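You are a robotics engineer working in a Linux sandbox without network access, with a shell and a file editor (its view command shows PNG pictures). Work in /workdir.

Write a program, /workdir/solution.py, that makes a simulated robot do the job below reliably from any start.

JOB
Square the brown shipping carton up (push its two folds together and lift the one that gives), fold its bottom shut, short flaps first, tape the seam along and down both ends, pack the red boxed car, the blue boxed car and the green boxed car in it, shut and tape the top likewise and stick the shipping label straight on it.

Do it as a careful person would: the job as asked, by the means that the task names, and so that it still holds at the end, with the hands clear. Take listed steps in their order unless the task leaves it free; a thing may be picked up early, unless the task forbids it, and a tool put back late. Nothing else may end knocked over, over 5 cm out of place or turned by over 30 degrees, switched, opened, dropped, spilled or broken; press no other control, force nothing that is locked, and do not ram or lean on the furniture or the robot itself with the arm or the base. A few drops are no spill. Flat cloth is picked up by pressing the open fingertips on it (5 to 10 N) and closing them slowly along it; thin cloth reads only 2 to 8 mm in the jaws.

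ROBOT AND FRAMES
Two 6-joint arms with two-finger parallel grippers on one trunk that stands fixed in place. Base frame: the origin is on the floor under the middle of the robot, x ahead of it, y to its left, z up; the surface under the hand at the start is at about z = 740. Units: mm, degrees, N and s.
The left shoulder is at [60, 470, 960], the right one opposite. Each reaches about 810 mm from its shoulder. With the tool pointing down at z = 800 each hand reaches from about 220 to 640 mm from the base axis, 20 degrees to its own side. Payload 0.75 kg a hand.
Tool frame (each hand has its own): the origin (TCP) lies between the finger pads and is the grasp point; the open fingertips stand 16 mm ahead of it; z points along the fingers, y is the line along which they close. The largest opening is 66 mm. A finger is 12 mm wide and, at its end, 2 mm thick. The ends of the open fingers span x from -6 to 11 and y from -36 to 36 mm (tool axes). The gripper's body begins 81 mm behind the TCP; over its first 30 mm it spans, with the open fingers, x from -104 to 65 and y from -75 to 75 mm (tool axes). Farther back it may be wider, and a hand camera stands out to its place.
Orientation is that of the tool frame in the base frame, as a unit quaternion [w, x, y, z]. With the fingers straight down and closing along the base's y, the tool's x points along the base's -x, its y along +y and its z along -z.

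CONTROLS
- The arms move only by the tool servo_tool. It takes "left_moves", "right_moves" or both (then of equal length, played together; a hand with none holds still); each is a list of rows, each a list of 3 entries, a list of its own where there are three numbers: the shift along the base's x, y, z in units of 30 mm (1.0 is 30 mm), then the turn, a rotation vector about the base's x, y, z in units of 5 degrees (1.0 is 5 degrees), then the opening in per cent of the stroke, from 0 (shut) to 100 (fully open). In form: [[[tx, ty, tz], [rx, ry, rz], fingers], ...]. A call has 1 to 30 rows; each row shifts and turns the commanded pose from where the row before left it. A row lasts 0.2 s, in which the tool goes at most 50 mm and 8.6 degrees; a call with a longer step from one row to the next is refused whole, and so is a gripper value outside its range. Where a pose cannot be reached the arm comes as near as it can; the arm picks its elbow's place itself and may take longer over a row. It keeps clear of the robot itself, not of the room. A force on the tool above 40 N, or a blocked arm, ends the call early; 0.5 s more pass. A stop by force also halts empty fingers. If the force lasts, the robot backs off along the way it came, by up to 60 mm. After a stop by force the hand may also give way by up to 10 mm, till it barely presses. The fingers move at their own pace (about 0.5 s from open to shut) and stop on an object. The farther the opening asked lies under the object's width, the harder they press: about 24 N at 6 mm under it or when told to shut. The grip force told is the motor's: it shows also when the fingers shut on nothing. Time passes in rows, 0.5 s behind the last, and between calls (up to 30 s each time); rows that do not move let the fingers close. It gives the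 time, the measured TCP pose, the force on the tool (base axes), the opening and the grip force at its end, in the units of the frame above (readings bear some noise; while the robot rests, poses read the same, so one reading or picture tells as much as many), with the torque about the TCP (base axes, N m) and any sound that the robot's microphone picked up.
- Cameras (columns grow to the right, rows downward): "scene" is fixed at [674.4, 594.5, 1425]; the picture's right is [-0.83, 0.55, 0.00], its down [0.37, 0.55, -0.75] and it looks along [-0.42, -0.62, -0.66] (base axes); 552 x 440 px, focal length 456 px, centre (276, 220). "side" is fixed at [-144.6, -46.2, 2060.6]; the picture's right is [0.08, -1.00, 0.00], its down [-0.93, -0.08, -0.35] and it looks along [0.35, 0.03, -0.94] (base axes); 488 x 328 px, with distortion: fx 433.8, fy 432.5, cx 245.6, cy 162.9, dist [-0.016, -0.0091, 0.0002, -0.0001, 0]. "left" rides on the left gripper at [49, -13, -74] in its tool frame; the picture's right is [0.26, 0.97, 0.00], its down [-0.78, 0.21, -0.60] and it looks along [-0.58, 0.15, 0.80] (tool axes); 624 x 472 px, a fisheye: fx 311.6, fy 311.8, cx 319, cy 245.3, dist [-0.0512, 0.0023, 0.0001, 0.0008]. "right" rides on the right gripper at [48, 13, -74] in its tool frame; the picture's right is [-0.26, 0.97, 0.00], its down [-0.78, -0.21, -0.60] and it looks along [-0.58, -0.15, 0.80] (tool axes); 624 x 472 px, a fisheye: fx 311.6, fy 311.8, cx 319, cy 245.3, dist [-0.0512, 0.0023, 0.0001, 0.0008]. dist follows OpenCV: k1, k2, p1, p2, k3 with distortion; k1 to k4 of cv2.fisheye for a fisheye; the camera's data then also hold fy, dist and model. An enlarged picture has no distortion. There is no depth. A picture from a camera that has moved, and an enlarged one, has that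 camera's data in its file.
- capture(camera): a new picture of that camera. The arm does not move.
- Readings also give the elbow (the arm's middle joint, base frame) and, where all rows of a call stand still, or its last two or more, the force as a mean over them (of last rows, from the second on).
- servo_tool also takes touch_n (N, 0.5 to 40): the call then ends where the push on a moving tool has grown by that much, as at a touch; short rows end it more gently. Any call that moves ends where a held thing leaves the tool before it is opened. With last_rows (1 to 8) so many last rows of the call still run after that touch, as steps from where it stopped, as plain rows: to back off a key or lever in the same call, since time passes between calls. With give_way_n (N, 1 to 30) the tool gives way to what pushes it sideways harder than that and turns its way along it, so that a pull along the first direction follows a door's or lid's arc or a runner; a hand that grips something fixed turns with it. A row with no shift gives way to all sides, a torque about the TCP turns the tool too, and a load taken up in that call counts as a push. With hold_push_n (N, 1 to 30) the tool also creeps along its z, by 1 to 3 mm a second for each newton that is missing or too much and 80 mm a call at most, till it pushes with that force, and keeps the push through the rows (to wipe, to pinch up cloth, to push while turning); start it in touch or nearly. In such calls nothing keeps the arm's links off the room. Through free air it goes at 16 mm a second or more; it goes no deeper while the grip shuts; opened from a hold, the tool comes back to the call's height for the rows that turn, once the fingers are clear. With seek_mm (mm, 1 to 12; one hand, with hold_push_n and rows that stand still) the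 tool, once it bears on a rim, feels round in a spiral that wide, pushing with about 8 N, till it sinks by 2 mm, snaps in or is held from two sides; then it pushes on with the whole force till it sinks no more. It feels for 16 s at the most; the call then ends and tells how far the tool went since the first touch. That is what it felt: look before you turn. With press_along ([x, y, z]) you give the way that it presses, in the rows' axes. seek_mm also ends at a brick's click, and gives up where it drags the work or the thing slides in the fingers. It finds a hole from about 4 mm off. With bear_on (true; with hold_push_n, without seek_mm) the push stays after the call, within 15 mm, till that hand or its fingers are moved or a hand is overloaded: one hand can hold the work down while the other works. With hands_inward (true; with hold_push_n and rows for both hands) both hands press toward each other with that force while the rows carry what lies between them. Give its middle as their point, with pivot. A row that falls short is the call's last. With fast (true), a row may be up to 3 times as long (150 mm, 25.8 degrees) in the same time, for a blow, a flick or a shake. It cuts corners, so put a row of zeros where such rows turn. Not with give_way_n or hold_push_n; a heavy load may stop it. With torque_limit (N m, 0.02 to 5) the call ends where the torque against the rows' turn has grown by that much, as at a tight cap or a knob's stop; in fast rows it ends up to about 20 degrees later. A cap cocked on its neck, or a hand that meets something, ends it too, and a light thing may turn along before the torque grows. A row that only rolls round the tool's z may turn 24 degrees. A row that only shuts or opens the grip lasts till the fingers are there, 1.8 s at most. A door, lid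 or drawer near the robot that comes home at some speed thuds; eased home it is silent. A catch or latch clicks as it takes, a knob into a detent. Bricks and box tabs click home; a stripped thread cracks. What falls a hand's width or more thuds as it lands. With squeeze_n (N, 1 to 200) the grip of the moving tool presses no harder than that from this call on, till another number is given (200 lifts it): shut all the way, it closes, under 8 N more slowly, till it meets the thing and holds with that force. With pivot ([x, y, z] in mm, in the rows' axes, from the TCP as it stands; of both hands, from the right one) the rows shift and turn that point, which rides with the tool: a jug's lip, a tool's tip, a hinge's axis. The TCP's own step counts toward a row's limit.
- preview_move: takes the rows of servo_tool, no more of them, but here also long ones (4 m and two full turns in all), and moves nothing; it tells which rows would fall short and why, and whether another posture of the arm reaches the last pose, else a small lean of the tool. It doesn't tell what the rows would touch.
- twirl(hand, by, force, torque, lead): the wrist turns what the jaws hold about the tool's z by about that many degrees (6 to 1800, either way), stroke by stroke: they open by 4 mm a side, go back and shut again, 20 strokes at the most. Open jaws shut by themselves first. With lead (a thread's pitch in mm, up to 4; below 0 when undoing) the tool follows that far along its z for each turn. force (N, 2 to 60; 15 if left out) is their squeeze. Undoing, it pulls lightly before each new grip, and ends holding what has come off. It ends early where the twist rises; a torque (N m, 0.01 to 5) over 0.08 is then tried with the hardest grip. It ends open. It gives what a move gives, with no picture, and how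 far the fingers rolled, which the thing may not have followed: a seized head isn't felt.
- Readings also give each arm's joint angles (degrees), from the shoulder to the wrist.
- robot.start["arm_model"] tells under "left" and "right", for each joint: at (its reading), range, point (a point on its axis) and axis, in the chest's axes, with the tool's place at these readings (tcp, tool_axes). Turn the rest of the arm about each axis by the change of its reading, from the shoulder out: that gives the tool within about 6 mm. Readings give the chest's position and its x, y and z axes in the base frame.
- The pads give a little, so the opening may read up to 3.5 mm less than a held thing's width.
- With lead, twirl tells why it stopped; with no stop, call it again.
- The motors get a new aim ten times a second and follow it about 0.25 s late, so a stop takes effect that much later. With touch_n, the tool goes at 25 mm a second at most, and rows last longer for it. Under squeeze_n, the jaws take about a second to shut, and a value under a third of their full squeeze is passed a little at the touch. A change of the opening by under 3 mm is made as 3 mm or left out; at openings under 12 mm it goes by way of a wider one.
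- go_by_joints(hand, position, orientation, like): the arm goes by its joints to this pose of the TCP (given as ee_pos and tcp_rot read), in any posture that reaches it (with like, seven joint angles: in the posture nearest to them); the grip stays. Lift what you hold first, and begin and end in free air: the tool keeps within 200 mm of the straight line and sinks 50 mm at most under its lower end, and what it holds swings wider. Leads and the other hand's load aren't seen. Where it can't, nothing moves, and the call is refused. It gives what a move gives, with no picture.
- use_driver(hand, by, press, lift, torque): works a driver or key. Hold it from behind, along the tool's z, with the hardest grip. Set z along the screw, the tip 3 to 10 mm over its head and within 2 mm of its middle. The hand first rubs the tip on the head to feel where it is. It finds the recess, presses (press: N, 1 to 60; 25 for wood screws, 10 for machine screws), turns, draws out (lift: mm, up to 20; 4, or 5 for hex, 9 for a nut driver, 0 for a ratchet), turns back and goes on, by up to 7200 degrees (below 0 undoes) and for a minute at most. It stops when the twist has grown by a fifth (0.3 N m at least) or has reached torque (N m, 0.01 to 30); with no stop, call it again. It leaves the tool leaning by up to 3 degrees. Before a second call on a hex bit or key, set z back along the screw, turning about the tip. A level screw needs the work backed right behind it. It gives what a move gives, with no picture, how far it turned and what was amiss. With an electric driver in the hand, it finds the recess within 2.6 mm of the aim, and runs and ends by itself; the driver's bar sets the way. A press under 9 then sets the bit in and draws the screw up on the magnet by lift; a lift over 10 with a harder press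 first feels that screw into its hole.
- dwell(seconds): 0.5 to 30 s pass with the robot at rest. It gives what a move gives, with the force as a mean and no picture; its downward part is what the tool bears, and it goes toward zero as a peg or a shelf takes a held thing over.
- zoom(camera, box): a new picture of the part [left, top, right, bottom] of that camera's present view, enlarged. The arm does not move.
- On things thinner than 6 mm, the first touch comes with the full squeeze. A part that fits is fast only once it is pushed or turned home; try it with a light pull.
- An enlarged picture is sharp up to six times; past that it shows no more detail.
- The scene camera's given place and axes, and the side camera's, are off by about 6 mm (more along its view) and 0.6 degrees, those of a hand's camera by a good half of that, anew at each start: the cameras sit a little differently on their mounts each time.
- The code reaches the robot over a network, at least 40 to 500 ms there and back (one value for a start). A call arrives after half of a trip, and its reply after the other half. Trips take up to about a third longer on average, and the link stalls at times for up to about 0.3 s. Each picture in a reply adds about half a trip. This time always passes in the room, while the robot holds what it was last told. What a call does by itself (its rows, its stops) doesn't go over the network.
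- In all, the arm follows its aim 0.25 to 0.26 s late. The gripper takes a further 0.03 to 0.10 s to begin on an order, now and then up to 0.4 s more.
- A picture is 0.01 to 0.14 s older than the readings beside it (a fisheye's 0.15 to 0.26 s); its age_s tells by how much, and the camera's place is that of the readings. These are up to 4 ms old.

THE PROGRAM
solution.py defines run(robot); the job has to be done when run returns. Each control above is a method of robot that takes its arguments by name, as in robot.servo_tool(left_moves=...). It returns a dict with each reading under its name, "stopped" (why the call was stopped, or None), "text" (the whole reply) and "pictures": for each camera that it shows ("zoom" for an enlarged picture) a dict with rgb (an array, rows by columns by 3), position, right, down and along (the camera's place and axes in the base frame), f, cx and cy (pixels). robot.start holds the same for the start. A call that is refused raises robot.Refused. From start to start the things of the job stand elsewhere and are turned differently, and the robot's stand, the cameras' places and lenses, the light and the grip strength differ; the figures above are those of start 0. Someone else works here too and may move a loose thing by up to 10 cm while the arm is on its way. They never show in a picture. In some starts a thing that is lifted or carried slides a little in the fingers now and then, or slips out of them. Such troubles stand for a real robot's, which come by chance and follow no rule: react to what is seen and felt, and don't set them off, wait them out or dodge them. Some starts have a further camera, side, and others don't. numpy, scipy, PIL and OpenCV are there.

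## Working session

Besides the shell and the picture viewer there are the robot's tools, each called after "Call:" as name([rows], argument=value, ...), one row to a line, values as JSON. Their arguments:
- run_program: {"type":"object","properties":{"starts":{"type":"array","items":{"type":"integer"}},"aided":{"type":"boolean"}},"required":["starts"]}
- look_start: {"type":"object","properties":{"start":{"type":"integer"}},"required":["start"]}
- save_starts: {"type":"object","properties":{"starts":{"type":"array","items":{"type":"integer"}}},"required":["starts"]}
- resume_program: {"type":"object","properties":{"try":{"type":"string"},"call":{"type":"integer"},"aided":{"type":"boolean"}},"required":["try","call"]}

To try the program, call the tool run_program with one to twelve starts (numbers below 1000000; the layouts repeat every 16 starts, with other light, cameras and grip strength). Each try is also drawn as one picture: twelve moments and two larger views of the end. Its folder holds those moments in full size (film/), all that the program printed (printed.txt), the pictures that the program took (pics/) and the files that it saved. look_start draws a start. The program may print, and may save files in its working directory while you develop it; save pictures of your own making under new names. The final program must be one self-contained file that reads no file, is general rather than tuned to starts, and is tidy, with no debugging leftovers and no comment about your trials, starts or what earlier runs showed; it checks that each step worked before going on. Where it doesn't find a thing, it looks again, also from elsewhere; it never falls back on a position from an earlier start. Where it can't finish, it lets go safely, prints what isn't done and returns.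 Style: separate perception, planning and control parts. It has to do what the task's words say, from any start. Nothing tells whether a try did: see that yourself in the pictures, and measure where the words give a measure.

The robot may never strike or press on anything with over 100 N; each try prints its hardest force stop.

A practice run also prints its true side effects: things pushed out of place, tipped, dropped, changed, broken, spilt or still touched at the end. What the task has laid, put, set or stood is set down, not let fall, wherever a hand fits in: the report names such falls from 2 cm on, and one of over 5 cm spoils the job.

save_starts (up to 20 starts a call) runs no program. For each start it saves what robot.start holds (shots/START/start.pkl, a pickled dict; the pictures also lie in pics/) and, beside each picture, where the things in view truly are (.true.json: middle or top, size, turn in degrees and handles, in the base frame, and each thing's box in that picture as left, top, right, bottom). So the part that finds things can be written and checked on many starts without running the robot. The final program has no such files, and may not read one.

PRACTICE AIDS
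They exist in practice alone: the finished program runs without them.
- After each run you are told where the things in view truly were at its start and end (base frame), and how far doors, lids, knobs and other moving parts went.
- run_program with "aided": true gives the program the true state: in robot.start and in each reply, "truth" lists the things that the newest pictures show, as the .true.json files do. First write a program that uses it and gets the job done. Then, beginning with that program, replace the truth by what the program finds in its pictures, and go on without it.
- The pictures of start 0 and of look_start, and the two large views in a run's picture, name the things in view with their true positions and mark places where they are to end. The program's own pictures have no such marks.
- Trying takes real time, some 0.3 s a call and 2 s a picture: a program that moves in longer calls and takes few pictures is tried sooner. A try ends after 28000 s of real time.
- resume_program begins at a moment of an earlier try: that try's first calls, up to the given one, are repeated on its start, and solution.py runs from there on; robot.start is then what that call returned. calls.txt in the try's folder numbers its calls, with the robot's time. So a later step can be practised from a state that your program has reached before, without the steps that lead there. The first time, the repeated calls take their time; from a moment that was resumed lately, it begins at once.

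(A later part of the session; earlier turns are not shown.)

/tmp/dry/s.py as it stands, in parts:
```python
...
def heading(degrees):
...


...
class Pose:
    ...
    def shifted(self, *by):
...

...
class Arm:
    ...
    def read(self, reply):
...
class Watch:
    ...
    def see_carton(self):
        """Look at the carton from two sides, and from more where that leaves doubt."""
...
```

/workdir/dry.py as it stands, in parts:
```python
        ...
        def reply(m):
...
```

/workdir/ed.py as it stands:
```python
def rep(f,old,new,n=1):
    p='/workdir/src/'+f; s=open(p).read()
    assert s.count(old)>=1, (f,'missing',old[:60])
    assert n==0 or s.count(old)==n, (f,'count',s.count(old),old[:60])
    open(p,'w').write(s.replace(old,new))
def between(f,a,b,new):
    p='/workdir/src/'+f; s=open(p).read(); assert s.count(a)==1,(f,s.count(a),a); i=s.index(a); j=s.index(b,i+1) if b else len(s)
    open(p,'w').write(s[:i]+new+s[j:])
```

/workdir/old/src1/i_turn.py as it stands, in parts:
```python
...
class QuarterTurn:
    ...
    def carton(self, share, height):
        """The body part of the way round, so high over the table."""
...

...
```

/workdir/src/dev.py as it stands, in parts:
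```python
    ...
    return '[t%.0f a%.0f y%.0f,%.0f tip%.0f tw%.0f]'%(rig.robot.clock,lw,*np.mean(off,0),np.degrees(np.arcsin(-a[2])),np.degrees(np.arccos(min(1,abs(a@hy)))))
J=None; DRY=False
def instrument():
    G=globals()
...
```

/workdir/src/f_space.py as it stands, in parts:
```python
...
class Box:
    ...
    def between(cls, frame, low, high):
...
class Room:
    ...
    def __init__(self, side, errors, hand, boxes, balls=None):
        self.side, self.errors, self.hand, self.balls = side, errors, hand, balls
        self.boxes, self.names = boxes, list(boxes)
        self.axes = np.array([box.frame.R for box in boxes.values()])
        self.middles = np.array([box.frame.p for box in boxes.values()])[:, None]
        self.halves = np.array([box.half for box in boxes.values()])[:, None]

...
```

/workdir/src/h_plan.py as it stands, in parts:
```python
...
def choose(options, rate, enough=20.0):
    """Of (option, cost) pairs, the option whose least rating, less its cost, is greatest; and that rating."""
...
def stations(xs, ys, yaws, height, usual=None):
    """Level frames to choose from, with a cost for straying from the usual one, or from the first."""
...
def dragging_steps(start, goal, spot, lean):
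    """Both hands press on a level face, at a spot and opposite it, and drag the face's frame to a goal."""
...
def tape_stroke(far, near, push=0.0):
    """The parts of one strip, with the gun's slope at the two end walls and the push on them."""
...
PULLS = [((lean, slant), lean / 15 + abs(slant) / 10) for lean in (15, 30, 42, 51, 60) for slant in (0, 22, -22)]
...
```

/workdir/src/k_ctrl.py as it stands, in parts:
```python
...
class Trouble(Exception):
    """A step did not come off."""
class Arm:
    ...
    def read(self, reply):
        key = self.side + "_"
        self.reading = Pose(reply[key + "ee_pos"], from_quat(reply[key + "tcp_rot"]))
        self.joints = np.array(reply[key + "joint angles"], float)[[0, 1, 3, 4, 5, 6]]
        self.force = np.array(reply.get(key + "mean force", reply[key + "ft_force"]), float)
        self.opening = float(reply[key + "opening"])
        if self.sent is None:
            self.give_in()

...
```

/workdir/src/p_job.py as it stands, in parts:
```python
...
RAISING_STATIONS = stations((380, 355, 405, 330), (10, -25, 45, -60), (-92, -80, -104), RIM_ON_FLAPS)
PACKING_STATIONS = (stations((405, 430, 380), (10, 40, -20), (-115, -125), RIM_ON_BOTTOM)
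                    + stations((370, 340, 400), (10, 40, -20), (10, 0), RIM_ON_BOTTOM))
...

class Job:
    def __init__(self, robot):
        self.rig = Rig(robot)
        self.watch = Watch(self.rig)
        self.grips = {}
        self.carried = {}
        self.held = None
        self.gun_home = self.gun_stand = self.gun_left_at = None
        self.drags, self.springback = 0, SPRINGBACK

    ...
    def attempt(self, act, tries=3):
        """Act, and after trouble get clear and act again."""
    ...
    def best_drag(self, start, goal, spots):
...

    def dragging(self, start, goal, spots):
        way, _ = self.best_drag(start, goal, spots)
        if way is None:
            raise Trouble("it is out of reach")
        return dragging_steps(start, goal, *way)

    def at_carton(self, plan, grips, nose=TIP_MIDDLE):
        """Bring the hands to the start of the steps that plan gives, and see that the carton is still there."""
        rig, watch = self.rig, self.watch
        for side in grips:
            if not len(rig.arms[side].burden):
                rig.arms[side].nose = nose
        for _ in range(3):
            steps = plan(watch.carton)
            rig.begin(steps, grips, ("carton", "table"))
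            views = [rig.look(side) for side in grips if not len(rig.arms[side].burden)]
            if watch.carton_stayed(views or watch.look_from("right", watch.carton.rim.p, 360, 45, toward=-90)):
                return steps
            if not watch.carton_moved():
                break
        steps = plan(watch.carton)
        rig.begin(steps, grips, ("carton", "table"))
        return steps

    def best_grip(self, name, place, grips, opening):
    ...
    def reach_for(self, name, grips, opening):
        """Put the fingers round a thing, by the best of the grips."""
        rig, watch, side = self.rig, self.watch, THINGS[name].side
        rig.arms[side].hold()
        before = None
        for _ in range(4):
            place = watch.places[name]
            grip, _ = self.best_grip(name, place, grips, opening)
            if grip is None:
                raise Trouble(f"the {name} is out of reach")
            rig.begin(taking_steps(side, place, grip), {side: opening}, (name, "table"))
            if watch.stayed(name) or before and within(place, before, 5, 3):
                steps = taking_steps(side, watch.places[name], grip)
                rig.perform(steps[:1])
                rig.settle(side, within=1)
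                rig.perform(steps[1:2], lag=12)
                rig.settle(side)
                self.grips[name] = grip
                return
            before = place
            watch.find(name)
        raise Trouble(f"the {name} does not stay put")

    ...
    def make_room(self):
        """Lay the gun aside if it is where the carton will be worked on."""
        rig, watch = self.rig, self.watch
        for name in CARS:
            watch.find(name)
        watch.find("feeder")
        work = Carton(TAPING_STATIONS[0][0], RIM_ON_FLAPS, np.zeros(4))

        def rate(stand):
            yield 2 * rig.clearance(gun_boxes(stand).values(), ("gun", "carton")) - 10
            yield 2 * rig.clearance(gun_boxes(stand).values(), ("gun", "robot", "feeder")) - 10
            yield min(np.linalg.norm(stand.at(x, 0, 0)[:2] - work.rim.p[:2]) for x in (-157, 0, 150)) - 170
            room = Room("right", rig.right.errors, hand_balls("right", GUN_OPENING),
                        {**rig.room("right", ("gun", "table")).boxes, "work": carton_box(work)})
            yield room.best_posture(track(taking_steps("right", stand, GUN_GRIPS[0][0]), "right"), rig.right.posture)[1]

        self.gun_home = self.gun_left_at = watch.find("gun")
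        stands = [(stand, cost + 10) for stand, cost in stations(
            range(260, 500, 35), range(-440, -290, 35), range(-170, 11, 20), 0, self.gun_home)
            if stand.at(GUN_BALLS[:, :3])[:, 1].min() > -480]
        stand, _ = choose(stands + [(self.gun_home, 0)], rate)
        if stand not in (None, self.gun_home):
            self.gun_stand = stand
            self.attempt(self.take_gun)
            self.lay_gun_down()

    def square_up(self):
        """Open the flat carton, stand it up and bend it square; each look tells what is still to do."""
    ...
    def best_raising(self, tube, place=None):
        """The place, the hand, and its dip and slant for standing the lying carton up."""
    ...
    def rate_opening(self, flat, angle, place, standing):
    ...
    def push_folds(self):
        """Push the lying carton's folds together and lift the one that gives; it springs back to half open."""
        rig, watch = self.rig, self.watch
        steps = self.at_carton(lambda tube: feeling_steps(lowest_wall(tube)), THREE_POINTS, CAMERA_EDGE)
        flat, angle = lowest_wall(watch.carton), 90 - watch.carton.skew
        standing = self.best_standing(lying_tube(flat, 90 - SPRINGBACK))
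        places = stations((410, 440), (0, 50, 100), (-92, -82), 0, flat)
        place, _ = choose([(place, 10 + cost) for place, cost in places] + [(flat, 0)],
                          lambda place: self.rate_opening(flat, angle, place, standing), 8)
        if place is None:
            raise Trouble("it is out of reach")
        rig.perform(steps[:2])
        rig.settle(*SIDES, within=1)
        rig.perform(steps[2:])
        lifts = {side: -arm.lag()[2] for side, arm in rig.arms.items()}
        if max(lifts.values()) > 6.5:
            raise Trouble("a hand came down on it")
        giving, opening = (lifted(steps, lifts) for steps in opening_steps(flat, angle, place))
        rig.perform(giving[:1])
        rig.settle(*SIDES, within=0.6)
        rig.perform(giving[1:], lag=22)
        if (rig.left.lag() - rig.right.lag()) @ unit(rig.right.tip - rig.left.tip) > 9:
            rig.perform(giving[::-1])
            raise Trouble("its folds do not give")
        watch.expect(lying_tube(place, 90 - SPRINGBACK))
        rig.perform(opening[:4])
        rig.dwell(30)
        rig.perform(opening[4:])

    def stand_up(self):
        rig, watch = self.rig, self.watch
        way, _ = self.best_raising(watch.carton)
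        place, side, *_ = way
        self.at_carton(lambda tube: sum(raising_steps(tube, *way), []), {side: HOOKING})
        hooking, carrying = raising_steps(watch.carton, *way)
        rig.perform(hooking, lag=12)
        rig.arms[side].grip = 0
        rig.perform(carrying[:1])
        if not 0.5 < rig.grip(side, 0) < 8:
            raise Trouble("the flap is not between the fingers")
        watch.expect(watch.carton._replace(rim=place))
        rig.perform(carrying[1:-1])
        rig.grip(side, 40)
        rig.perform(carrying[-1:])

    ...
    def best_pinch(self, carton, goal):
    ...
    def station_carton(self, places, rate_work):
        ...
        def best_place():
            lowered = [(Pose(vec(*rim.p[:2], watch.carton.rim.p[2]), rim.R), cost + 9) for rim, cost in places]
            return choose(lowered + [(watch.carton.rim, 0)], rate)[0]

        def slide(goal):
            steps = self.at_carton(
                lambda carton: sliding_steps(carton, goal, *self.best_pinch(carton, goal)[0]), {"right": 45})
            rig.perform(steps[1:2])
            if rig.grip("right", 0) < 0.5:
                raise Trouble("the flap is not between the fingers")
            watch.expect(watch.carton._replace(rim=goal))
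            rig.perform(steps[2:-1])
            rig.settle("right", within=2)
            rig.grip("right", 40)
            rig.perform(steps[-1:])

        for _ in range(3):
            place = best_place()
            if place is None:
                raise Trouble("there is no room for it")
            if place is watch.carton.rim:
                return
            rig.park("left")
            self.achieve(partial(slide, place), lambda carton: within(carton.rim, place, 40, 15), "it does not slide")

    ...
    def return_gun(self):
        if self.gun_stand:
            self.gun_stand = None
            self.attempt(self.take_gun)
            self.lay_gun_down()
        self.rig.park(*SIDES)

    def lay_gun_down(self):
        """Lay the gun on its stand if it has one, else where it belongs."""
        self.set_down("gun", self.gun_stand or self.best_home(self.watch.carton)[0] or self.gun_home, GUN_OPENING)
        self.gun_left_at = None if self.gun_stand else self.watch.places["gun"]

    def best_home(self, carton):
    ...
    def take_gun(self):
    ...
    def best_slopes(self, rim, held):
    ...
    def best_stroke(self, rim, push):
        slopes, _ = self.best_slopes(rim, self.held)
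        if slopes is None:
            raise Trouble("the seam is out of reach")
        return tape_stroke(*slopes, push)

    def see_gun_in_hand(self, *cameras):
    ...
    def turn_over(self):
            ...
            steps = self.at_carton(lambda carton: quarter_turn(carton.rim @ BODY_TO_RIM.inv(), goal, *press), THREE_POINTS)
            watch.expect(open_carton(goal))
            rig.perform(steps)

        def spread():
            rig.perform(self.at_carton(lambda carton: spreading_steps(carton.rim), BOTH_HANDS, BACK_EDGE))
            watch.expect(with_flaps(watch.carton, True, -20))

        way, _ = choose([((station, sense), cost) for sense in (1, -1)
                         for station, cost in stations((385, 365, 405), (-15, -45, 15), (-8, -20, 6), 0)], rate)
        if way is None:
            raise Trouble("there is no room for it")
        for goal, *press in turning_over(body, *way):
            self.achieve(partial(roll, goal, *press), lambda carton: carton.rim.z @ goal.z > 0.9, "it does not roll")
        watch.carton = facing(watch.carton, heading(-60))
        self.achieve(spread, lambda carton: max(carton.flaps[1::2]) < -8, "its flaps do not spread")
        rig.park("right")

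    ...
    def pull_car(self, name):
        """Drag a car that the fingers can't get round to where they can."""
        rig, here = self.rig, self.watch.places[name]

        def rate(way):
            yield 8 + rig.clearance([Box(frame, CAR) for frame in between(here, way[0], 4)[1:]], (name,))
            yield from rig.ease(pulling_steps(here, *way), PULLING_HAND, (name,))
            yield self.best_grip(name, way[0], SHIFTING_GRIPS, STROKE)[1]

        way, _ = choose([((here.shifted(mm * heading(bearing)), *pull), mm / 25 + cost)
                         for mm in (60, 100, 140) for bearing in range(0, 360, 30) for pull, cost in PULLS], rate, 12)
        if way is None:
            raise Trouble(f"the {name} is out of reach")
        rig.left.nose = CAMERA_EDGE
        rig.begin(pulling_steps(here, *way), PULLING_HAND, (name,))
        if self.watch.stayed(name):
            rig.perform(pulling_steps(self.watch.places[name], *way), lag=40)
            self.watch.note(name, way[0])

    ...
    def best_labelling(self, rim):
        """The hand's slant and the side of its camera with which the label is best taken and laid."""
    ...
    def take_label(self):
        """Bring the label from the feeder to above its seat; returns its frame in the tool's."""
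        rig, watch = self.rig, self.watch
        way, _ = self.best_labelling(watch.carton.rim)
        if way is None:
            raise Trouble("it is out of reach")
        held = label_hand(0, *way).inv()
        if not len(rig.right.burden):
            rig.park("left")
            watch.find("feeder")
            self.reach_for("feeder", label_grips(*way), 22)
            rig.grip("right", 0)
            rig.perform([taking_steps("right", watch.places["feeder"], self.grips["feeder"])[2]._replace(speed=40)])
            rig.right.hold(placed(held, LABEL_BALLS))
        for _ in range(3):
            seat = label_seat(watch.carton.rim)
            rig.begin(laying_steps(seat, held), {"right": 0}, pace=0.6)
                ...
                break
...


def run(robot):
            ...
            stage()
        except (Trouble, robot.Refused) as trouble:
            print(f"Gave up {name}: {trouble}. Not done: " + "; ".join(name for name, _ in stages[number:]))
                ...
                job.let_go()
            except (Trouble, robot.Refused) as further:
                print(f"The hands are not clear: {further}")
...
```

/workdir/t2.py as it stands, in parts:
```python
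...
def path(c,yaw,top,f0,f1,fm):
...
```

```bash
cd /workdir && cat > /tmp/e.py <<'EOF'
import sys; sys.path.insert(0,'/workdir')
from ed import *
f='p_job.py'
rep(f,'''            self.gun_stand = stand
            self.attempt(self.take_gun)
            self.lay_gun_down()
''','''            self.gun_stand = stand
            self.attempt(self.lay_gun_down)
''')
rep(f,'''            self.gun_stand = None
            self.attempt(self.take_gun)
            self.lay_gun_down()
''','''            self.gun_stand = None
            self.attempt(self.lay_gun_down)
''')
rep(f,'''        """Lay the gun on its stand if it has one, else where it belongs."""
''','''        """Lay the gun on its stand if it has one, else where it belongs."""
        if not len(self.rig.right.burden):
            self.take_gun()
''')
rep(f,'''            self.lay_gun_down()
            self.watch.see_carton()
''','''            self.attempt(self.lay_gun_down)
            self.watch.see_carton()
''')
EOF
python3 /tmp/e.py; cat src/b_cam.py src/c_perc.py
```

```text
# ---------------------------------------------------------------- camera model

class View:
    """A picture with the model of the camera that took it."""

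    def __init__(self, picture):
        self.rgb = np.ascontiguousarray(picture["rgb"])
        R = np.column_stack([picture["right"], picture["down"], picture["along"]])
        self.pose = Pose(picture["position"], Rotation.from_matrix(R).as_matrix())
        self.f = vec(picture["f"], picture.get("fy", picture["f"]))
        self.c = vec(picture["cx"], picture["cy"])
        self.fisheye = picture.get("model") == "fisheye"
        self.dist = np.array(picture.get("dist", np.zeros(5)), float)
        self.size = vec(self.rgb.shape[1], self.rgb.shape[0])
        self.hidden = np.zeros(self.rgb.shape[:2], bool)
        self.table_tint = self.tint = self.light = None
        self.ballots = {}

    def _fisheye_radius(self, angle):
        k, a2 = self.dist, angle * angle
        return angle * (1 + a2 * (k[0] + a2 * (k[1] + a2 * (k[2] + a2 * k[3]))))

    def _radial_gain(self, r2):
        return 1 + r2 * (self.dist[0] + r2 * self.dist[1])

    def pixels(self, points, pose=None):
        """Where points of the base frame show, as array indices (column, row)."""
        q = (pose or self.pose).local(points)
        if self.fisheye:
            r = np.maximum(np.hypot(q[..., 0], q[..., 1]), 1e-9)
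            xy = q[..., :2] * (self._fisheye_radius(np.arctan2(r, q[..., 2])) / r)[..., None]
        else:
            xy = q[..., :2] / np.maximum(q[..., 2:], 1e-3)
            xy = xy * self._radial_gain(np.minimum((xy ** 2).sum(-1, keepdims=True), 2.0))
        return xy * self.f + self.c - 0.5

    def rays(self, pixels, pose=None):
        """Unit directions, in the base frame, along which pixels look."""
        xy = (np.asarray(pixels, float) + 0.5 - self.c) / self.f
        if self.fisheye:
            r = np.maximum(np.linalg.norm(xy, axis=-1, keepdims=True), 1e-9)
            angle = r.copy()
            for _ in range(8):
                angle = angle + r - self._fisheye_radius(angle)
            d = np.concatenate([xy / r * np.sin(angle), np.cos(angle)], -1)
        else:
            ideal = xy
            for _ in range(5):
                ideal = xy / self._radial_gain((ideal ** 2).sum(-1, keepdims=True))
            d = np.concatenate([ideal, np.ones_like(xy[..., :1])], -1)
            d /= np.linalg.norm(d, axis=-1, keepdims=True)
        return d @ (pose or self.pose).R.T

    def without(self, balls):
        """The same view, blind to what lies behind these balls (x, y, z, radius) or outside a fisheye's circle."""
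        step = 4
        grid = np.stack(np.meshgrid(*[np.arange(step / 2, n, step) - 0.5 for n in self.size]), -1)
        rays, offsets = self.rays(grid), balls[:, :3] - self.pose.p
        distance = np.linalg.norm(offsets, axis=1)
        apart = distance > 1.5 * balls[:, 3]
        edge = np.sqrt(np.maximum(distance ** 2 - (1.15 * balls[:, 3] + 1.5) ** 2, 0))
        hidden = (rays @ offsets[apart].T > edge[apart]).any(-1)
        if self.fisheye:
            hidden |= np.linalg.norm(grid - self.c, axis=-1) > 0.5 * self.size[0]
        view = copy(self)
        view.hidden = self.hidden | (cv2.resize(hidden.astype(np.float32), self.rgb.shape[1::-1]) > 0.25)
        view.ballots = {}
        return view

    def inside(self, pixels, margin=2):
        return np.all((pixels >= margin) & (pixels <= self.size - 1 - margin), axis=-1)


def hand_camera(side):
    """A hand camera's nominal pose in its tool's frame."""
    s = SIDE[side]
    R = np.column_stack([(-0.26 * s, 0.97, 0), (-0.78, -0.21 * s, -0.6), (-0.58, -0.15 * s, 0.8)])
    return Pose((48.5, 13 * s, -74), Rotation.from_matrix(R).as_matrix())


# ---------------------------------------------------------------- perception: colours and edges

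TABLE = 740.0
LONG, SHORT, TALL = 200.0, 145.0, 106.0
LONG_FLAP, SHORT_FLAP = 73.0, 70.0
USUAL_TABLE = vec(-0.02, -0.11)
# Each stuff's tint against the table's: its direction, the strengths at which it begins and is sure, its scatter.
STUFFS = {"card": (-42, 0.09, 0.19, 0.55), "tape": (-52, 0.33, 0.45, 0.35), "red": (3, 0.17, 0.4, 0.45),
          "blue": (124, 0.25, 0.45, 0.35), "green": (-153, 0.22, 0.42, 0.3), "paper": (90, 0.025, 0.075, 0.6),
          "dark": (105, 0.03, 0.1, 0.7)}
PRINTED = ("red", "blue", "green", "paper")


def sample(image, pixels):
    """Bilinear look-up of an array of pixels."""
    grid = np.asarray(pixels, np.float32)
    flat = grid if grid.ndim == 3 else grid.reshape(1, -1, 2)
    out = cv2.remap(image, flat[..., 0], flat[..., 1], cv2.INTER_LINEAR, borderMode=cv2.BORDER_REPLICATE)
    return out.reshape(grid.shape[:-1] + image.shape[2:])


def tint_of(rgb):
    """Red and blue against green, as logarithms."""
    return np.log((rgb[..., ::2] + 8) / (rgb[..., 1:2] + 8))


def table_tint(view):
    """The tint in which a camera shows the bare table."""
    rgb, seen = plan_view(view, cv2.blur(view.rgb.astype(np.float32), (3, 3)), Pose((0, 0, TABLE)),
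                          np.arange(260, 640, 5.0), np.arange(-520, 520, 5.0))
    light = rgb[seen].max(1)
    tints = tint_of(rgb[seen])[(light > 0.6 * np.percentile(light, 90)) & (light < 253)]
    likely = np.exp(-((tints - USUAL_TABLE) ** 2).sum(1) / (2 * 0.12 ** 2))
    near = cdist(tints[::len(tints) // 300 + 1], tints) < 0.03
    return np.median(tints[near[(near @ likely).argmax()]], axis=0)


def colours(view):
    """Each pixel's brightness against the table's, and its tint less the table's."""
    if view.tint is None:
        rgb = cv2.GaussianBlur(view.rgb.astype(np.float32), (0, 0), 0.7)
        view.tint = (tint_of(rgb) - view.table_tint).astype(np.float32)
        light = rgb.max(-1)
        bare = light[(np.linalg.norm(view.tint, axis=-1) < 0.05) & (light > 70)]
        view.light = light / np.float32(np.median(bare) if len(bare) > 2000 else 200)
    return view.light, view.tint


def ramp(values, low, high):
    return np.clip((values - low) / (high - low), 0, 1)


def ballot(view, stuff):
    """For each pixel from 1 (it shows this stuff) to -1 (it doesn't); 0 where that can't be told."""
    if stuff not in view.ballots:
        light, tint = colours(view)
        direction, faint, full, spread = STUFFS[stuff]
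        along = tint @ heading(direction)[:2].astype(np.float32)
        across = np.abs(tint @ heading(direction + 90)[:2].astype(np.float32))
        share = ramp(along, faint, full) * ramp(spread * along + 0.03 - across, -0.04, 0.04)
        if stuff == "paper":
            share *= ramp(light, 0.6, 0.8)
        if stuff == "dark":
            share *= ramp(light, 0.85, 0.65)
        if stuff in PRINTED:
            share = np.maximum(share, ndimage.binary_erosion(ndimage.binary_fill_holes(share > 0.5), iterations=2))
        view.ballots[stuff] = ((2 * share - 1) * ramp(light, 0.06, 0.16) * ~view.hidden).astype(np.float32)
    return view.ballots[stuff]


def plan_view(view, image, frame, xs, ys):
    """An image resampled onto the x-y plane of a frame (rows along x), and where the camera sees it."""
    X, Y = np.meshgrid(xs, ys, indexing="ij")
    points = frame.at(np.stack([X, Y, 0 * X], -1))
    pixels = view.pixels(points)
    seen = view.inside(pixels) & (view.pose.local(points)[..., 2] > 0) & (sample(np.float32(view.hidden), pixels) == 0)
    return sample(image, pixels), seen


def edge_normals(view, pose, points, tangents, outward):
    """Pixels of edge points and the outward normals of the edges in the picture."""
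    pixels = view.pixels(points, pose)
    along = view.pixels(points + tangents, pose) - pixels
    normals = np.stack([along[:, 1], -along[:, 0]], -1)
    normals /= np.maximum(np.linalg.norm(normals, axis=1, keepdims=True), 1e-9)
    sign = ((view.pixels(points + outward, pose) - pixels) * normals).sum(1)
    return pixels, normals * np.where(sign < 0, -1, 1)[:, None]


def find_card_edges(view, pixels, normals, reach):
    """Where card ends against a light ground, searched along the normals."""
    light, tint = colours(view)
    warmth = tint[..., 0] - tint[..., 1]
    steps = np.arange(-reach - 4, reach + 4.01, 0.5)
    probes = pixels[:, None] + normals[:, None] * steps[None, :, None]
    warm, bright = sample(warmth, probes), sample(light, probes)
    fall = (warm[:, 4:-12] - warm[:, 12:-4]) * (bright[:, 16:] > 0.7 * bright[:, :-16])
    rows, best = np.arange(len(pixels)), fall.argmax(1)
    window = warm[rows[:, None], best[:, None] + np.arange(17)]
    level = (window[:, :8].max(1) + window[:, -1]) / 2
    above = window - level[:, None]
    crossing = (above[:, :-1] >= 0) & (above[:, 1:] < 0)
    k = np.where(crossing, np.abs(np.arange(16) - 7.5), 99).argmin(1)
    share = above[rows, k] / np.maximum(above[rows, k] - above[rows, k + 1], 1e-6)
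    found = pixels + normals * (steps[best + k] + 0.5 * share)[:, None]
    good = (crossing.any(1) & (fall[rows, best] > 0.13) & (best > 0) & (best < fall.shape[1] - 1)
            & (window[:, :8].max(1) > 0.18) & view.inside(found, 6))
    return found, good


# ---------------------------------------------------------------- perception: the flat carton

def flat_outline():
    """Upper and lower rim points, tangents and normals of the flat carton, in its own frame."""
    left, right, lift = -LONG / 2, LONG / 2 + SHORT, 5.0
    long_v, short_v = TALL / 2 + LONG_FLAP + 0.4, TALL / 2 + SHORT_FLAP + 0.2
    edges = [((left - 0.4, -48), (left - 0.4, 48), (-1, 0)), ((right + 0.3, -48), (right + 0.3, 48), (1, 0))]
    for s in (-1, 1):
        edges += [((left + 3.1, 58 * s), (left + 3.1, 118 * s), (-1, 0)),
                  ((right - 3.3, 58 * s), (right - 3.3, 118 * s), (1, 0)),
                  ((left + 8, long_v * s), (right - 7, long_v * s), (0, s))]
    rims, tangents, normals = [], [], []
    for a, b, normal in edges:
        a, b = vec(*a), vec(*b)
        for u, v in np.linspace(a, b, int(np.linalg.norm(b - a) / 6) + 1):
            on_end = normal[0] == 0
            upper_v = np.sign(v) * short_v if on_end and u < left + SHORT else v
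            lower_v = np.sign(v) * short_v if on_end and u > LONG / 2 else v
            rims.append([(u, upper_v, 9.5 + 3.3 * min(1, (u - left) / SHORT)),
                         (u, lower_v, 0.3 + lift * max(0, (u - LONG / 2) / SHORT))])
            tangents.append(np.append(unit(b - a), 0))
            normals.append((*normal, 0))
    return np.array(rims), np.array(tangents), np.array(normals, float)


FLAT_OUTLINE = flat_outline()


def moved_camera(pose, values):
    return Pose(pose.p + values[:3], from_rotvec(values[3:]) @ pose.R)


def sight_flat_carton(view, frame, doubt):
    """The camera's pose in the flat carton's frame, with a weight matrix; None if the outline won't fit."""
    rims, tangents, outward = FLAT_OUTLINE
    camera = frame.inv() @ view.pose
    values = np.zeros(6)
    for reach in [r for r in (45, 25, 12) if r <= 2 * doubt] + [6, 4, 4]:
        pose, scale = moved_camera(camera, values), max(0.5, reach / 6.5)
        pixels, normals = edge_normals(view, pose, rims[:, 0], tangents, outward)
        lower = view.pixels(rims[:, 1], pose)
        outer = ((lower - pixels) * normals).sum(1) > 0
        found, good = find_card_edges(view, np.where(outer[:, None], lower, pixels), normals, reach)
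        if good.sum() < 50:
            return None
        points = np.where(outer[:, None], rims[:, 1], rims[:, 0])[good]

        def misfit(x):
            across = ((view.pixels(points, moved_camera(camera, x)) - found[good]) * normals[good]).sum(1)
            return np.append(across, x / vec(30, 30, 30, 10, 10, 10) * scale)

        fit = least_squares(misfit, values, loss="cauchy", f_scale=scale, max_nfev=25)
        values = fit.x
    close = np.abs(fit.fun[:-6]) < 1.0
    sides = {tuple(n) for n in outward[good][close] if (outward[good][close] == n).all(1).sum() >= 8}
    if close.sum() < 60 or close.mean() < 0.7 or len(sides) < 3:
        return None
    weight = np.linalg.cholesky(fit.jac[:-6].T @ fit.jac[:-6] + 1e-6 * np.eye(6)).T / 3
    return moved_camera(camera, values), weight


def sighting_misfit(sighting, frame, camera):
    seen, weight = sighting
    camera = frame.inv() @ camera
    return weight @ np.append(camera.p - seen.p, to_rotvec(camera.R @ seen.R.T))


def place_flat_carton(sightings, frame):
    """The flat carton's frame that best suits pairs of a sighting and the camera's pose."""
    def misfit(x):
        return np.concatenate([sighting_misfit(sighting, slid(frame, x), camera) for sighting, camera in sightings])

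    return slid(frame, least_squares(misfit, np.zeros(3), loss="soft_l1", f_scale=2.0).x)


def calibrate_arms(shots, frame, errors):
    """Both arms' errors and the carton's frame that explain the sightings; also each one's misfit.

    A shot is (side, joint readings, camera in the tool's frame, sighting)."""
    spread = np.tile(ArmErrors.SPREAD, 2)

    def unpack(x):
        values = (x[3:] * spread).reshape(2, -1)
        return (frame @ nudge(vec(x[0], x[1], 0, 0, 0, x[2])),
                {side: ArmErrors(side, v) for side, v in zip(SIDES, values)})

    def misfit(x):
        carton, arms = unpack(x)
        return np.concatenate([x[3:], x[:3] / 100] + [
            sighting_misfit(sighting, carton, arms[side].tool(joints) @ mount @ arms[side].mount)
            for side, joints, mount, sighting in shots])

    start = np.concatenate([np.zeros(3)] + [errors[side].values / ArmErrors.SPREAD for side in SIDES])
    fit = least_squares(misfit, start, max_nfev=6)
    fit = least_squares(misfit, fit.x, loss="soft_l1", f_scale=2.0, max_nfev=8)
    return (*unpack(fit.x), np.linalg.norm(fit.fun[len(start):].reshape(-1, 6), axis=1))
```

```bash
cd /workdir && cat src/d_shape.py; cat src/[a-z]_*.py > /tmp/all.py; python3 - <<'EOF'
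import ast,re,collections
s=open('/tmp/all.py').read(); t=ast.parse(s)
names=collections.Counter(re.findall(r'[A-Za-z_]\w*',re.sub(r'""".*?"""|#.*','',s,flags=0)))
defs=[]
for n in ast.walk(t):
    if isinstance(n,(ast.FunctionDef,ast.ClassDef)): defs.append(n.name)
    if isinstance(n,ast.alias): defs.append(n.asname or n.name)
    if isinstance(n,ast.Name) and isinstance(n.ctx,ast.Store): defs.append(n.id)
    if isinstance(n,ast.Attribute) and isinstance(n.ctx,ast.Store): defs.append(n.attr)
    if isinstance(n,ast.arg): defs.append(n.arg)
print('once:',sorted({d for d in defs if names[d]<2}))
attrs=collections.Counter(n.attr for n in ast.walk(t) if isinstance(n,ast.Attribute) and isinstance(n.ctx,ast.Load))
print('attr never read:',{n.attr for n in ast.walk(t) if isinstance(n,ast.Attribute) and isinstance(n.ctx,ast.Store) and not attrs[n.attr]})
for f in ast.walk(t):
    if isinstance(f,ast.FunctionDef):
        loads={n.id for n in ast.walk(f) if isinstance(n,ast.Name) and isinstance(n.ctx,ast.Load)}
        un=[a.arg for a in f.args.args if a.arg not in loads and a.arg!='self']+[n.id for n in ast.walk(f) if isinstance(n,ast.Name) and isinstance(n.ctx,ast.Store) and n.id not in loads and n.id!='_']
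        if un: print(f.name,un)
print('long lines',sum(len(l)>120 for l in s.split('\n')),max(map(len,s.split('\n'))))
EOF
```

```text
# ---------------------------------------------------------------- perception: fitting shapes to pictures
#
# A shape is a list of parts, painted in turn; a part is a set of flat faces of one stuff.

RING = 24
Part = namedtuple("Part", "stuff rings weight", defaults=[1.0])
Fit = namedtuple("Fit", "frame values agreement")


def ring(corners):
    """Points round a face, close enough to follow the bends of a fisheye."""
    corners = np.asarray(corners, float)
    return np.linspace(corners, np.roll(corners, -1, 0), RING // len(corners), endpoint=False, axis=1).reshape(-1, 3)


def sheet(low, high, z):
    return ring([(low[0], low[1], z), (high[0], low[1], z), (high[0], high[1], z), (low[0], high[1], z)])[None]


def disc(x, y, z, radius):
    return np.array([vec(x, y, z) + radius * heading(a) for a in np.arange(RING) * 360 / RING])[None]


def prism(top, depth, sides=4):
    """A face and the walls that hang under it."""
    upper = top[0, ::RING // sides]
    return np.concatenate([top, [ring([a, b, b - depth * EZ, a - depth * EZ])
                                 for a, b in zip(upper, np.roll(upper, 1, 0))]])


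def painted(view, shape, frame, border=0):
    """Which part, counted from 1, each pixel shows within a window of the picture; and that window."""
    outlines = [view.pixels(frame.at(part.rings)) for part in shape]
    every = np.concatenate(outlines).reshape(-1, 2)
    low = np.clip(every.min(0) - 1 - border, 0, view.size - 1).astype(int)
    high = np.clip(every.max(0) + 2 + border, low + 1, view.size).astype(int)
    canvas = np.zeros((high - low)[::-1], np.uint8)
    for number, faces in enumerate(outlines, 1):
        for face in np.int32(np.clip(faces - low, -2000, 2000) * 16):
            cv2.fillPoly(canvas, [face], number, cv2.LINE_8, 4)
    return canvas, np.s_[low[1]:high[1], low[0]:high[0]]


def support(views, shape, frame):
    """The sum of the votes of all pixels that a shape covers."""
    total = 0.0
    for view in views:
        canvas, window = painted(view, shape, frame)
        total += sum(part.weight * float(ballot(view, part.stuff)[window][canvas == number].sum())
                     for number, part in enumerate(shape, 1))
    return total


def agreement(views, shape, frame):
    """How well the pictures bear out a shape's outline: 1 where all agrees, 0 where nothing does."""
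    votes, count = 0.0, 150.0
    for view in views:
        canvas, window = painted(view, shape, frame, 8)
        for stuff in {part.stuff for part in shape}:
            own = np.isin(canvas, [n for n, part in enumerate(shape, 1) if part.stuff == stuff])
            depth = ndimage.distance_transform_edt(own) - ndimage.distance_transform_edt(~own)
            band = (np.abs(depth) > 1.2) & (np.abs(depth) < 4.5) & own.any()
            cast = ballot(view, stuff)[window]
            inner, outer = cast[band & own], cast[band & ~own]
            told = min(np.abs(inner).sum(), np.abs(outer).sum())
            if told > 0:
                votes += told * (inner.sum() / np.abs(inner).sum() - outer.sum() / np.abs(outer).sum()) / 2
                count += told
    return votes / count


def mean_vote(views, stuff, points):
    """From 1 where all points show a stuff to -1 where none does; 0 where they aren't seen."""
    votes = [sample(ballot(view, stuff), pixels) * view.inside(pixels) for view in views for pixels in [view.pixels(points)]]
    return float(np.sum(votes) / (np.abs(votes).sum() + 1))


def facing_views(views, point, outward):
    return [view for view in views if unit(view.pose.p - point) @ outward > 0.3]


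def fit_shape(views, model, spread):
    """The values, near zero, for which the shape and frame that model gives suit the pictures best."""
    spread = np.asarray(spread, float)

    def cost(x):
        return 3 * x @ x - support(views, *model(x * spread))

    x = np.zeros(len(spread))
    for step in (1.0, -0.4, 0.15):
        simplex = x + step * np.eye(len(x) + 1, len(x), -1)
        x = minimize(cost, x, method="Nelder-Mead", options=dict(
            initial_simplex=simplex, xatol=abs(step) / 12, fatol=np.inf, maxfev=70 * len(x))).x
    shape, frame = model(x * spread)
    return Fit(frame, x * spread, agreement(views, shape, frame))


def slid(frame, values):
    """A frame shifted on the table and turned about its upright."""
    return Pose(frame.p + vec(values[0], values[1], 0), rot_z(values[2]) @ frame.R)


def fit_on_table(views, shape, frame, spread=(10, 10, 6)):
    return fit_shape(views, lambda values: (shape, slid(frame, values)), spread)


def fit_held(views, shape, frame, pivot, spread):
    """Fit a thing that may have shifted and turned about a point of its own; a spread of 0 rules that motion out."""
    free = np.eye(6)[np.flatnonzero(spread)]
    return fit_shape(views, lambda values: (shape, frame @ Pose(pivot) @ nudge(values @ free) @ Pose(-pivot)),
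                     free @ spread)


def spot(views, shape, height, yaws, near=None, taken=()):
    """Rough frame of a shape whose origin is at this height: on the table or near a point, but not at taken ones."""
    cell = 5.0
    xs, ys = np.arange(0, 950, cell), np.arange(-700, 700, cell)
    reach = int(max(np.hypot(*part.rings.T[:2]).max() for part in shape) / cell) + 6
    plans = []
    for part in shape:
        votes, told = np.zeros((2, len(xs), len(ys)), np.float32)
        level = Pose((0, 0, height + (part.rings[..., 2].min() + part.rings[..., 2].max()) / 2))
        for view in views:
            plan, seen = plan_view(view, ballot(view, part.stuff), level, xs, ys)
            votes += plan * seen
            told += np.abs(plan) * seen
        plans.append(votes / (told + 0.3))
    X, Y = np.meshgrid(xs, ys, indexing="ij")
    allowed = (X > 150) & (np.abs(Y) < 560) if near is None else np.hypot(X - near[0], Y - near[1]) < 160
    for point in taken:
        allowed &= np.hypot(X - point[0], Y - point[1]) > 70
    best = (-np.inf, None)
    for yaw in yaws:
        canvas, score = np.zeros((2 * reach + 1,) * 2, np.uint8), 0.0
        for number, part in enumerate(shape, 1):
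            for face in part.rings @ rot_z(yaw).T:
                cv2.fillPoly(canvas, [np.int32((face[:, 1::-1] / cell + reach) * 16)], number, cv2.LINE_8, 4)
        for number, (part, plan) in enumerate(zip(shape, plans), 1):
            alike = np.isin(canvas, [n for n, other in enumerate(shape, 1) if other.stuff == part.stuff])
            own, around = canvas == number, ndimage.binary_dilation(alike, iterations=4) & ~alike
            if own.any():
                kernel = np.float32(own / own.sum() - around / around.sum())
                score = score + cv2.filter2D(plan, -1, kernel, borderType=cv2.BORDER_CONSTANT)
        i, j = np.unravel_index(np.where(allowed, score, -np.inf).argmax(), X.shape)
        best = max(best, (score[i, j], Pose((xs[i], ys[j], height), rot_z(yaw))), key=lambda pair: pair[0])
    return best[1]


# ---------------------------------------------------------------- perception: the things' shapes

CAR = vec(122, 52, 43)
LABEL_HEIGHT = TABLE + 75
FLAT_CARTON = [Part("card", sheet((-LONG / 2, -126), (LONG / 2 + SHORT, 126), 9))]
# The gun's frame lies on the outer face of its side plate, x along the handle toward the roller and z along the roller.
GUN = [Part("tape", np.concatenate([prism(disc(34, 25, 53.5, 53), 48, 12),
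                                    [ring([(82, 46, 5), (127, -42, 5), (127, -42, 53), (82, 46, 53)])]])),
       Part("red", disc(34, 25, 53.5, 36.5)), Part("red", prism(sheet((-155, -10), (-27, 10), 44), 30))]
# The label's y points from its free end into the feeder.
LABEL = [Part("paper", sheet((-38, -57), (38, 57), 0))]
FEEDER = [Part("dark", prism(sheet((-59, -26), (59, 83), -1), 74))] + LABEL
# The leaflet's frame lies in the middle of its board's foot, y away from the robot.
LEAFLET_TOP = vec(0, 124, 265)
LEAFLET = [Part("paper", ring([(-210, 0, 0), (210, 0, 0), LEAFLET_TOP + 210 * EX, LEAFLET_TOP - 210 * EX])[None])]


def car_shape(colour, size=CAR):
    faces = prism(sheet(-size / 2, size / 2, size[2] / 2), size[2])
    return [Part(colour, faces[1:]), Part(colour, faces[:1], 2.0)]


def find_leaflet(views):
    frames = [Pose((x, y, TABLE), rot_z(yaw)) for x in range(520, 880, 45) for y in range(-240, 241, 60)
              for yaw in (-115, -90, -65)]
    return fit_on_table(views, LEAFLET, max(frames, key=lambda frame: support(views, LEAFLET, frame)), (30, 30, 12))


# ---------------------------------------------------------------- perception: the standing carton
#
# The rim is a frame in the middle of the open end, level with the long flaps' creases, x along the seam.
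# Flaps are counted round from the one at +x; a flap's angle is 0 upright and 90 shut.

RIM_ON_FLAPS, RIM_ON_BOTTOM, FLAT_ANGLE = 179.7, 108.5, 2.0
CREASES = np.array([(101.9, 0, -3.8), (0, 74.4, 0), (-101.9, 0, -3.8), (0, -74.4, 0)])
HALF_WALLS = vec(103.75, 76.25)
BODY_TO_RIM = Pose((0, 0, 53.3))
TUBE_CORNERS = lattice((-HALF_WALLS[0], HALF_WALLS[0]), (-HALF_WALLS[1], HALF_WALLS[1]), (-RIM_ON_FLAPS, 73))
Carton = namedtuple("Carton", "rim depth flaps skew", defaults=[0.0])


def sheared(points, skew):
    """Points of the square carton, as they lie when its walls are out of square by an angle."""
    return points + np.clip(points[..., 1:2], -SHORT / 2, SHORT / 2) * (heading(90 - skew) - EY)


def open_tube(rim, skew):
    """The carton with both ends open, set on the table however its rim is turned."""
    lowest = rim.at(sheared(TUBE_CORNERS, skew))[:, 2].min()
    return Carton(rim.shifted(0, 0, TABLE - lowest), RIM_ON_FLAPS, np.zeros(4), skew)


def lying_tube(flat, angle):
    """The carton lying on the wall that has the frame flat, its walls opened by an angle."""
    middle = Pose(SHORT / 2 * heading(angle)[0] * EX, turn(EX, 90))
    return open_tube(flat @ middle @ BODY_TO_RIM, 90 - angle)


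def lowest_wall(tube):
    """The frame flat of a lying carton."""
    middle = tube.rim.at(sheared(vec(0, -HALF_WALLS[1], -BODY_TO_RIM.p[2]), tube.skew))
    return Pose(middle, rot_z(yaw_of(tube.rim.x)))


def carton_shape(depth, flaps, skew):
    faces = [prism(sheet(-HALF_WALLS, HALF_WALLS, 0), depth)]
    for number, angle in enumerate(flaps):
        half = (SHORT, LONG)[number % 2] / 2 - 3
        crease = Pose(CREASES[number], rot_z(90 * number) @ rot_y(-angle))
        faces += [crease.at(ring([(x, -half, 0), (x, half, 0), (x, half, 73.5), (x, -half, 73.5)]))[None]
                  for x in (-1.9, 1.9)]
    return [Part("card", sheared(np.concatenate(faces), skew))]


def tape_patches(rim):
    """Points that tape must cover, on the seam and on both ends, each with the direction that they face."""
    return [(rim.at(lattice(range(-95, 96, 10), (-10, 0, 10), [2])), rim.z),
            *[(rim.at(lattice([end * HALF_WALLS[0]], (-10, 0, 10), range(-30, -9, 4))), end * rim.x) for end in (-1, 1)]]


def best_shift(views, carton):
    """The carton, shifted by rough steps to where the pictures support it best."""
    shape = carton_shape(*carton[1:])
    rims = [carton.rim.shifted(by) for by in lattice(range(-100, 101, 50), range(-100, 101, 50), [0])]
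    return carton._replace(rim=max(rims, key=lambda rim: support(views, shape, rim)))


def sighted_flat(views, tube):
    """The flat carton, placed finely by its edges; None unless two pictures show them."""
    rough = lowest_wall(tube)
    sightings = [(sighting, view.pose) for view in views for sighting in [sight_flat_carton(view, rough, 15)] if sighting]
    return lying_tube(place_flat_carton(sightings, rough), FLAT_ANGLE) if len(sightings) > 1 else None


def fit_tube(views, expected):
    """The carton with both ends open as the pictures show it, and the agreement."""
    def tube(values):
        return open_tube(slid(expected.rim, values), min(expected.skew + values[3], 90 - FLAT_ANGLE))

    fit = fit_shape(views, lambda values: (carton_shape(*tube(values)[1:]), tube(values).rim), (20, 20, 7, 12))
    return tube(fit.values), fit.agreement


def fit_carton(views, expected):
    """The squared carton and its flaps as the pictures show them, and the agreement."""
    depth, flaps = expected.depth, np.array(expected.flaps, float)
    rim = fit_on_table(views, carton_shape(depth, flaps, 0), expected.rim, (25, 25, 8)).frame
    for number in (1, 3, 0, 2):
        def merit(angle):
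            trial = np.where(np.arange(4) == number, angle, flaps)
            return support(views, carton_shape(depth, trial, 0), rim) - 8 * abs(angle - expected.flaps[number])

        flaps[number] = max([flaps[number], -35, -18, 0, 18, 36, 54, 72, 90], key=merit)

    def model(values):
        return carton_shape(depth, flaps + vec(0, values[3], 0, values[4]), values[5]), slid(rim, values)

    fit = fit_shape(views, model, (4, 4, 2, 4, 4, 2))
    return Carton(fit.frame, depth, flaps + vec(0, fit.values[3], 0, fit.values[4]), fit.values[5]), fit.agreement
once: ['__matmul__', 'names', 'run']
attr never read: {'force', 'names'}
long lines 22 134
```

```bash
cd /workdir && cat > /tmp/e.py <<'EOF'
import sys; sys.path.insert(0,'/workdir')
from ed import *
f='k_ctrl.py'
rep(f,'''        self.force = np.array(reply.get(key + "mean force", reply[key + "ft_force"]), float)
''','')
rep('f_space.py','''        self.side, self.errors, self.hand, self.balls = side, errors, hand, balls
        self.boxes, self.names = boxes, list(boxes)
''','''        self.side, self.errors, self.hand, self.boxes, self.balls = side, errors, hand, boxes, balls
''')
rep('dev.py','J=None; DRY=False','J=None; DRY=False\nRoom.names=property(lambda r:list(r.boxes))')
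f='p_job.py'
rep(f,'''class Job:
''','''def needed(choice, failure="it is out of reach"):
    """The option that was chosen; it is trouble if none would do."""
    option, _ = choice
    if option is None:
        raise Trouble(failure)
    return option


class Job:
''')
between(f,'    def dragging(self','    def at_carton','''    def dragging(self, start, goal, spots):
        return dragging_steps(start, goal, *needed(self.best_drag(start, goal, spots)))

''')
rep(f,'''            grip, _ = self.best_grip(name, place, grips, opening)
            if grip is None:
                raise Trouble(f"the {name} is out of reach")
''','''            grip = needed(self.best_grip(name, place, grips, opening), f"the {name} is out of reach")
''')
rep(f,'''        place, _ = choose([(place, 10 + cost) for place, cost in places] + [(flat, 0)],
                          lambda place: self.rate_opening(flat, angle, place, standing), 8)
        if place is None:
            raise Trouble("it is out of reach")
''','''        place = needed(choose([(place, 10 + cost) for place, cost in places] + [(flat, 0)],
                              lambda place: self.rate_opening(flat, angle, place, standing), 8))
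''')
rep(f,'way, _ = self.best_raising(watch.carton)','way = needed(self.best_raising(watch.carton))')
rep(f,'return choose(lowered + [(watch.carton.rim, 0)], rate)[0]','return choose(lowered + [(watch.carton.rim, 0)], rate)')
rep(f,'*self.best_pinch(carton, goal)[0])','*needed(self.best_pinch(carton, goal)))')
rep(f,'''            place = best_place()
            if place is None:
                raise Trouble("there is no room for it")
''','''            place = needed(best_place(), "there is no room for it")
''')
rep(f,'''        slopes, _ = self.best_slopes(rim, self.held)
        if slopes is None:
            raise Trouble("the seam is out of reach")
        return tape_stroke(*slopes, push)
''','''        return tape_stroke(*needed(self.best_slopes(rim, self.held), "the seam is out of reach"), push)
''')
rep(f,'''        way, _ = choose([((station, sense), cost) for sense in (1, -1)
                         for station, cost in stations((385, 365, 405), (-15, -45, 15), (-8, -20, 6), 0)], rate)
        if way is None:
            raise Trouble("there is no room for it")
''','''        ways = [((station, sense), cost) for sense in (1, -1) for station, cost in TURNING_STATIONS]
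        way = needed(choose(ways, rate), "there is no room for it")
''')
rep(f,'''PACKING_STATIONS =''','''TURNING_STATIONS = stations((385, 365, 405), (-15, -45, 15), (-8, -20, 6), 0)
PACKING_STATIONS =''')
rep(f,'''        way, _ = choose([((here.shifted(mm * heading(bearing)), *pull), mm / 25 + cost)
                         for mm in (60, 100, 140) for bearing in range(0, 360, 30) for pull, cost in PULLS], rate, 12)
        if way is None:
            raise Trouble(f"the {name} is out of reach")
''','''        ways = [((here.shifted(mm * heading(bearing)), *pull), mm / 25 + cost)
                for mm in (60, 100, 140) for bearing in range(0, 360, 30) for pull, cost in PULLS]
        way = needed(choose(ways, rate, 12), f"the {name} is out of reach")
''')
rep(f,'''        way, _ = self.best_labelling(watch.carton.rim)
        if way is None:
            raise Trouble("it is out of reach")
''','''        way = needed(self.best_labelling(watch.carton.rim))
''')
rep(f,'except (Trouble, robot.Refused) as trouble:','except Exception as trouble:')
rep(f,'except (Trouble, robot.Refused) as further:','except Exception as further:')
EOF
python3 /tmp/e.py; awk 'length>120{print FILENAME":"FNR": "$0}' src/[a-z]_*.py
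```

```text
src/d_shape.py:76:     votes = [sample(ballot(view, stuff), pixels) * view.inside(pixels) for view in views for pixels in [view.pixels(points)]]
src/d_shape.py:228:             *[(rim.at(lattice([end * HALF_WALLS[0]], (-10, 0, 10), range(-30, -9, 4))), end * rim.x) for end in (-1, 1)]]
src/d_shape.py:241:     sightings = [(sighting, view.pose) for view in views for sighting in [sight_flat_carton(view, rough, 15)] if sighting]
src/h_plan.py:77:     out = 74 * np.maximum(-np.sin(angles), 0) + np.tile(sheared(HALF_WALLS @ np.eye(2, 3), abs(carton.skew))[:2] + 1.5, 2)
src/h_plan.py:108:     return [Step(above[0], slack), Step(path[0], slack), Step(path[0], pressing), *[Step(hands, dragging) for hands in path],
src/h_plan.py:114:     return pressing_along([facing_hands(frame.at(-spot), frame.at(spot), lean, BACK_EDGE) for frame in between(start, goal, 4)])
src/h_plan.py:133:     return {side: reaching(point, axes_zx(turn(np.cross(EZ, across), SIDE[side] * lean) @ -EZ, -SIDE[side] * across), nose)
src/h_plan.py:189:     """A dipping hand hooks the lying carton's upper flap and lifts; it pinches the flap and hangs the carton upright."""
src/h_plan.py:194:     carrying = [first.toward(last, share).shifted(0, 0, lift) for share, lift in ((0, 0), (0.2, 45), (0.6, 60), (1, 30), (1, 0))]
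src/h_plan.py:200:     """Both hands go round the standing carton's short flaps by its blunt corners, pull it past square, and come away."""
src/h_plan.py:341:     Box.between(Pose(), (-157, -11, 14), (-27, 11, 44)).balls(), Box.between(Pose(), (-5, -15, 0), (75, 65, 58)).balls(30),
src/h_plan.py:366: Stroke = namedtuple("Stroke", "before_far onto_far up_far off_far onto_top along_top to_edge onto_near down_near tear_off")
src/h_plan.py:502:     return one_hand("left", [above, on], np.zeros(3), 50) + one_hand("left", [on], -8 * EZ) + one_hand("left", [above], np.zeros(3))
src/p_job.py:120:         return choose(grips, lambda grip: self.rig.ease(taking_steps(side, place, grip), {side: opening}, (name, "table")))
src/p_job.py:262:                 yield 8 + self.carton_room(watch.carton, *[flat_at(frame).rim for frame in between(here, middle, 5)[1:]])
src/p_job.py:382:             steps = self.at_carton(lambda carton: short_flap_steps(carton.rim, min(0, *carton.flaps[::2]))[0], BOTH_HANDS)
src/p_job.py:402:             yield room.best_posture(track(taking_steps("right", watch.places["gun"], GUN_GRIPS[0][0]), "right"), rig.right.posture)[1]
src/p_job.py:406:                 lambda carton: sum(long_flap_steps(carton.rim, min(0, *carton.flaps[1::2]))[:2], []), LONG_FLAP_HANDS)[:7])
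src/p_job.py:442:                   for shift, way in [(0, 0)] + list(product((15, 30), range(0, 360, 60))) for swing in (0, -9, 9, -18, 18)]
src/p_job.py:553:             steps = self.at_carton(lambda carton: quarter_turn(carton.rim @ BODY_TO_RIM.inv(), goal, *press), THREE_POINTS)
src/p_job.py:630:                 yield from rig.ease(packing_steps(watch.carton._replace(rim=rim), CAR, later, PACKING_GRIPS[0][0].level.inv()),
src/p_job.py:724:         rig.perform(dabbing_steps(rim, DABS[0])[-1:] + [step for along in DABS[1:] for step in dabbing_steps(rim, along)])
```

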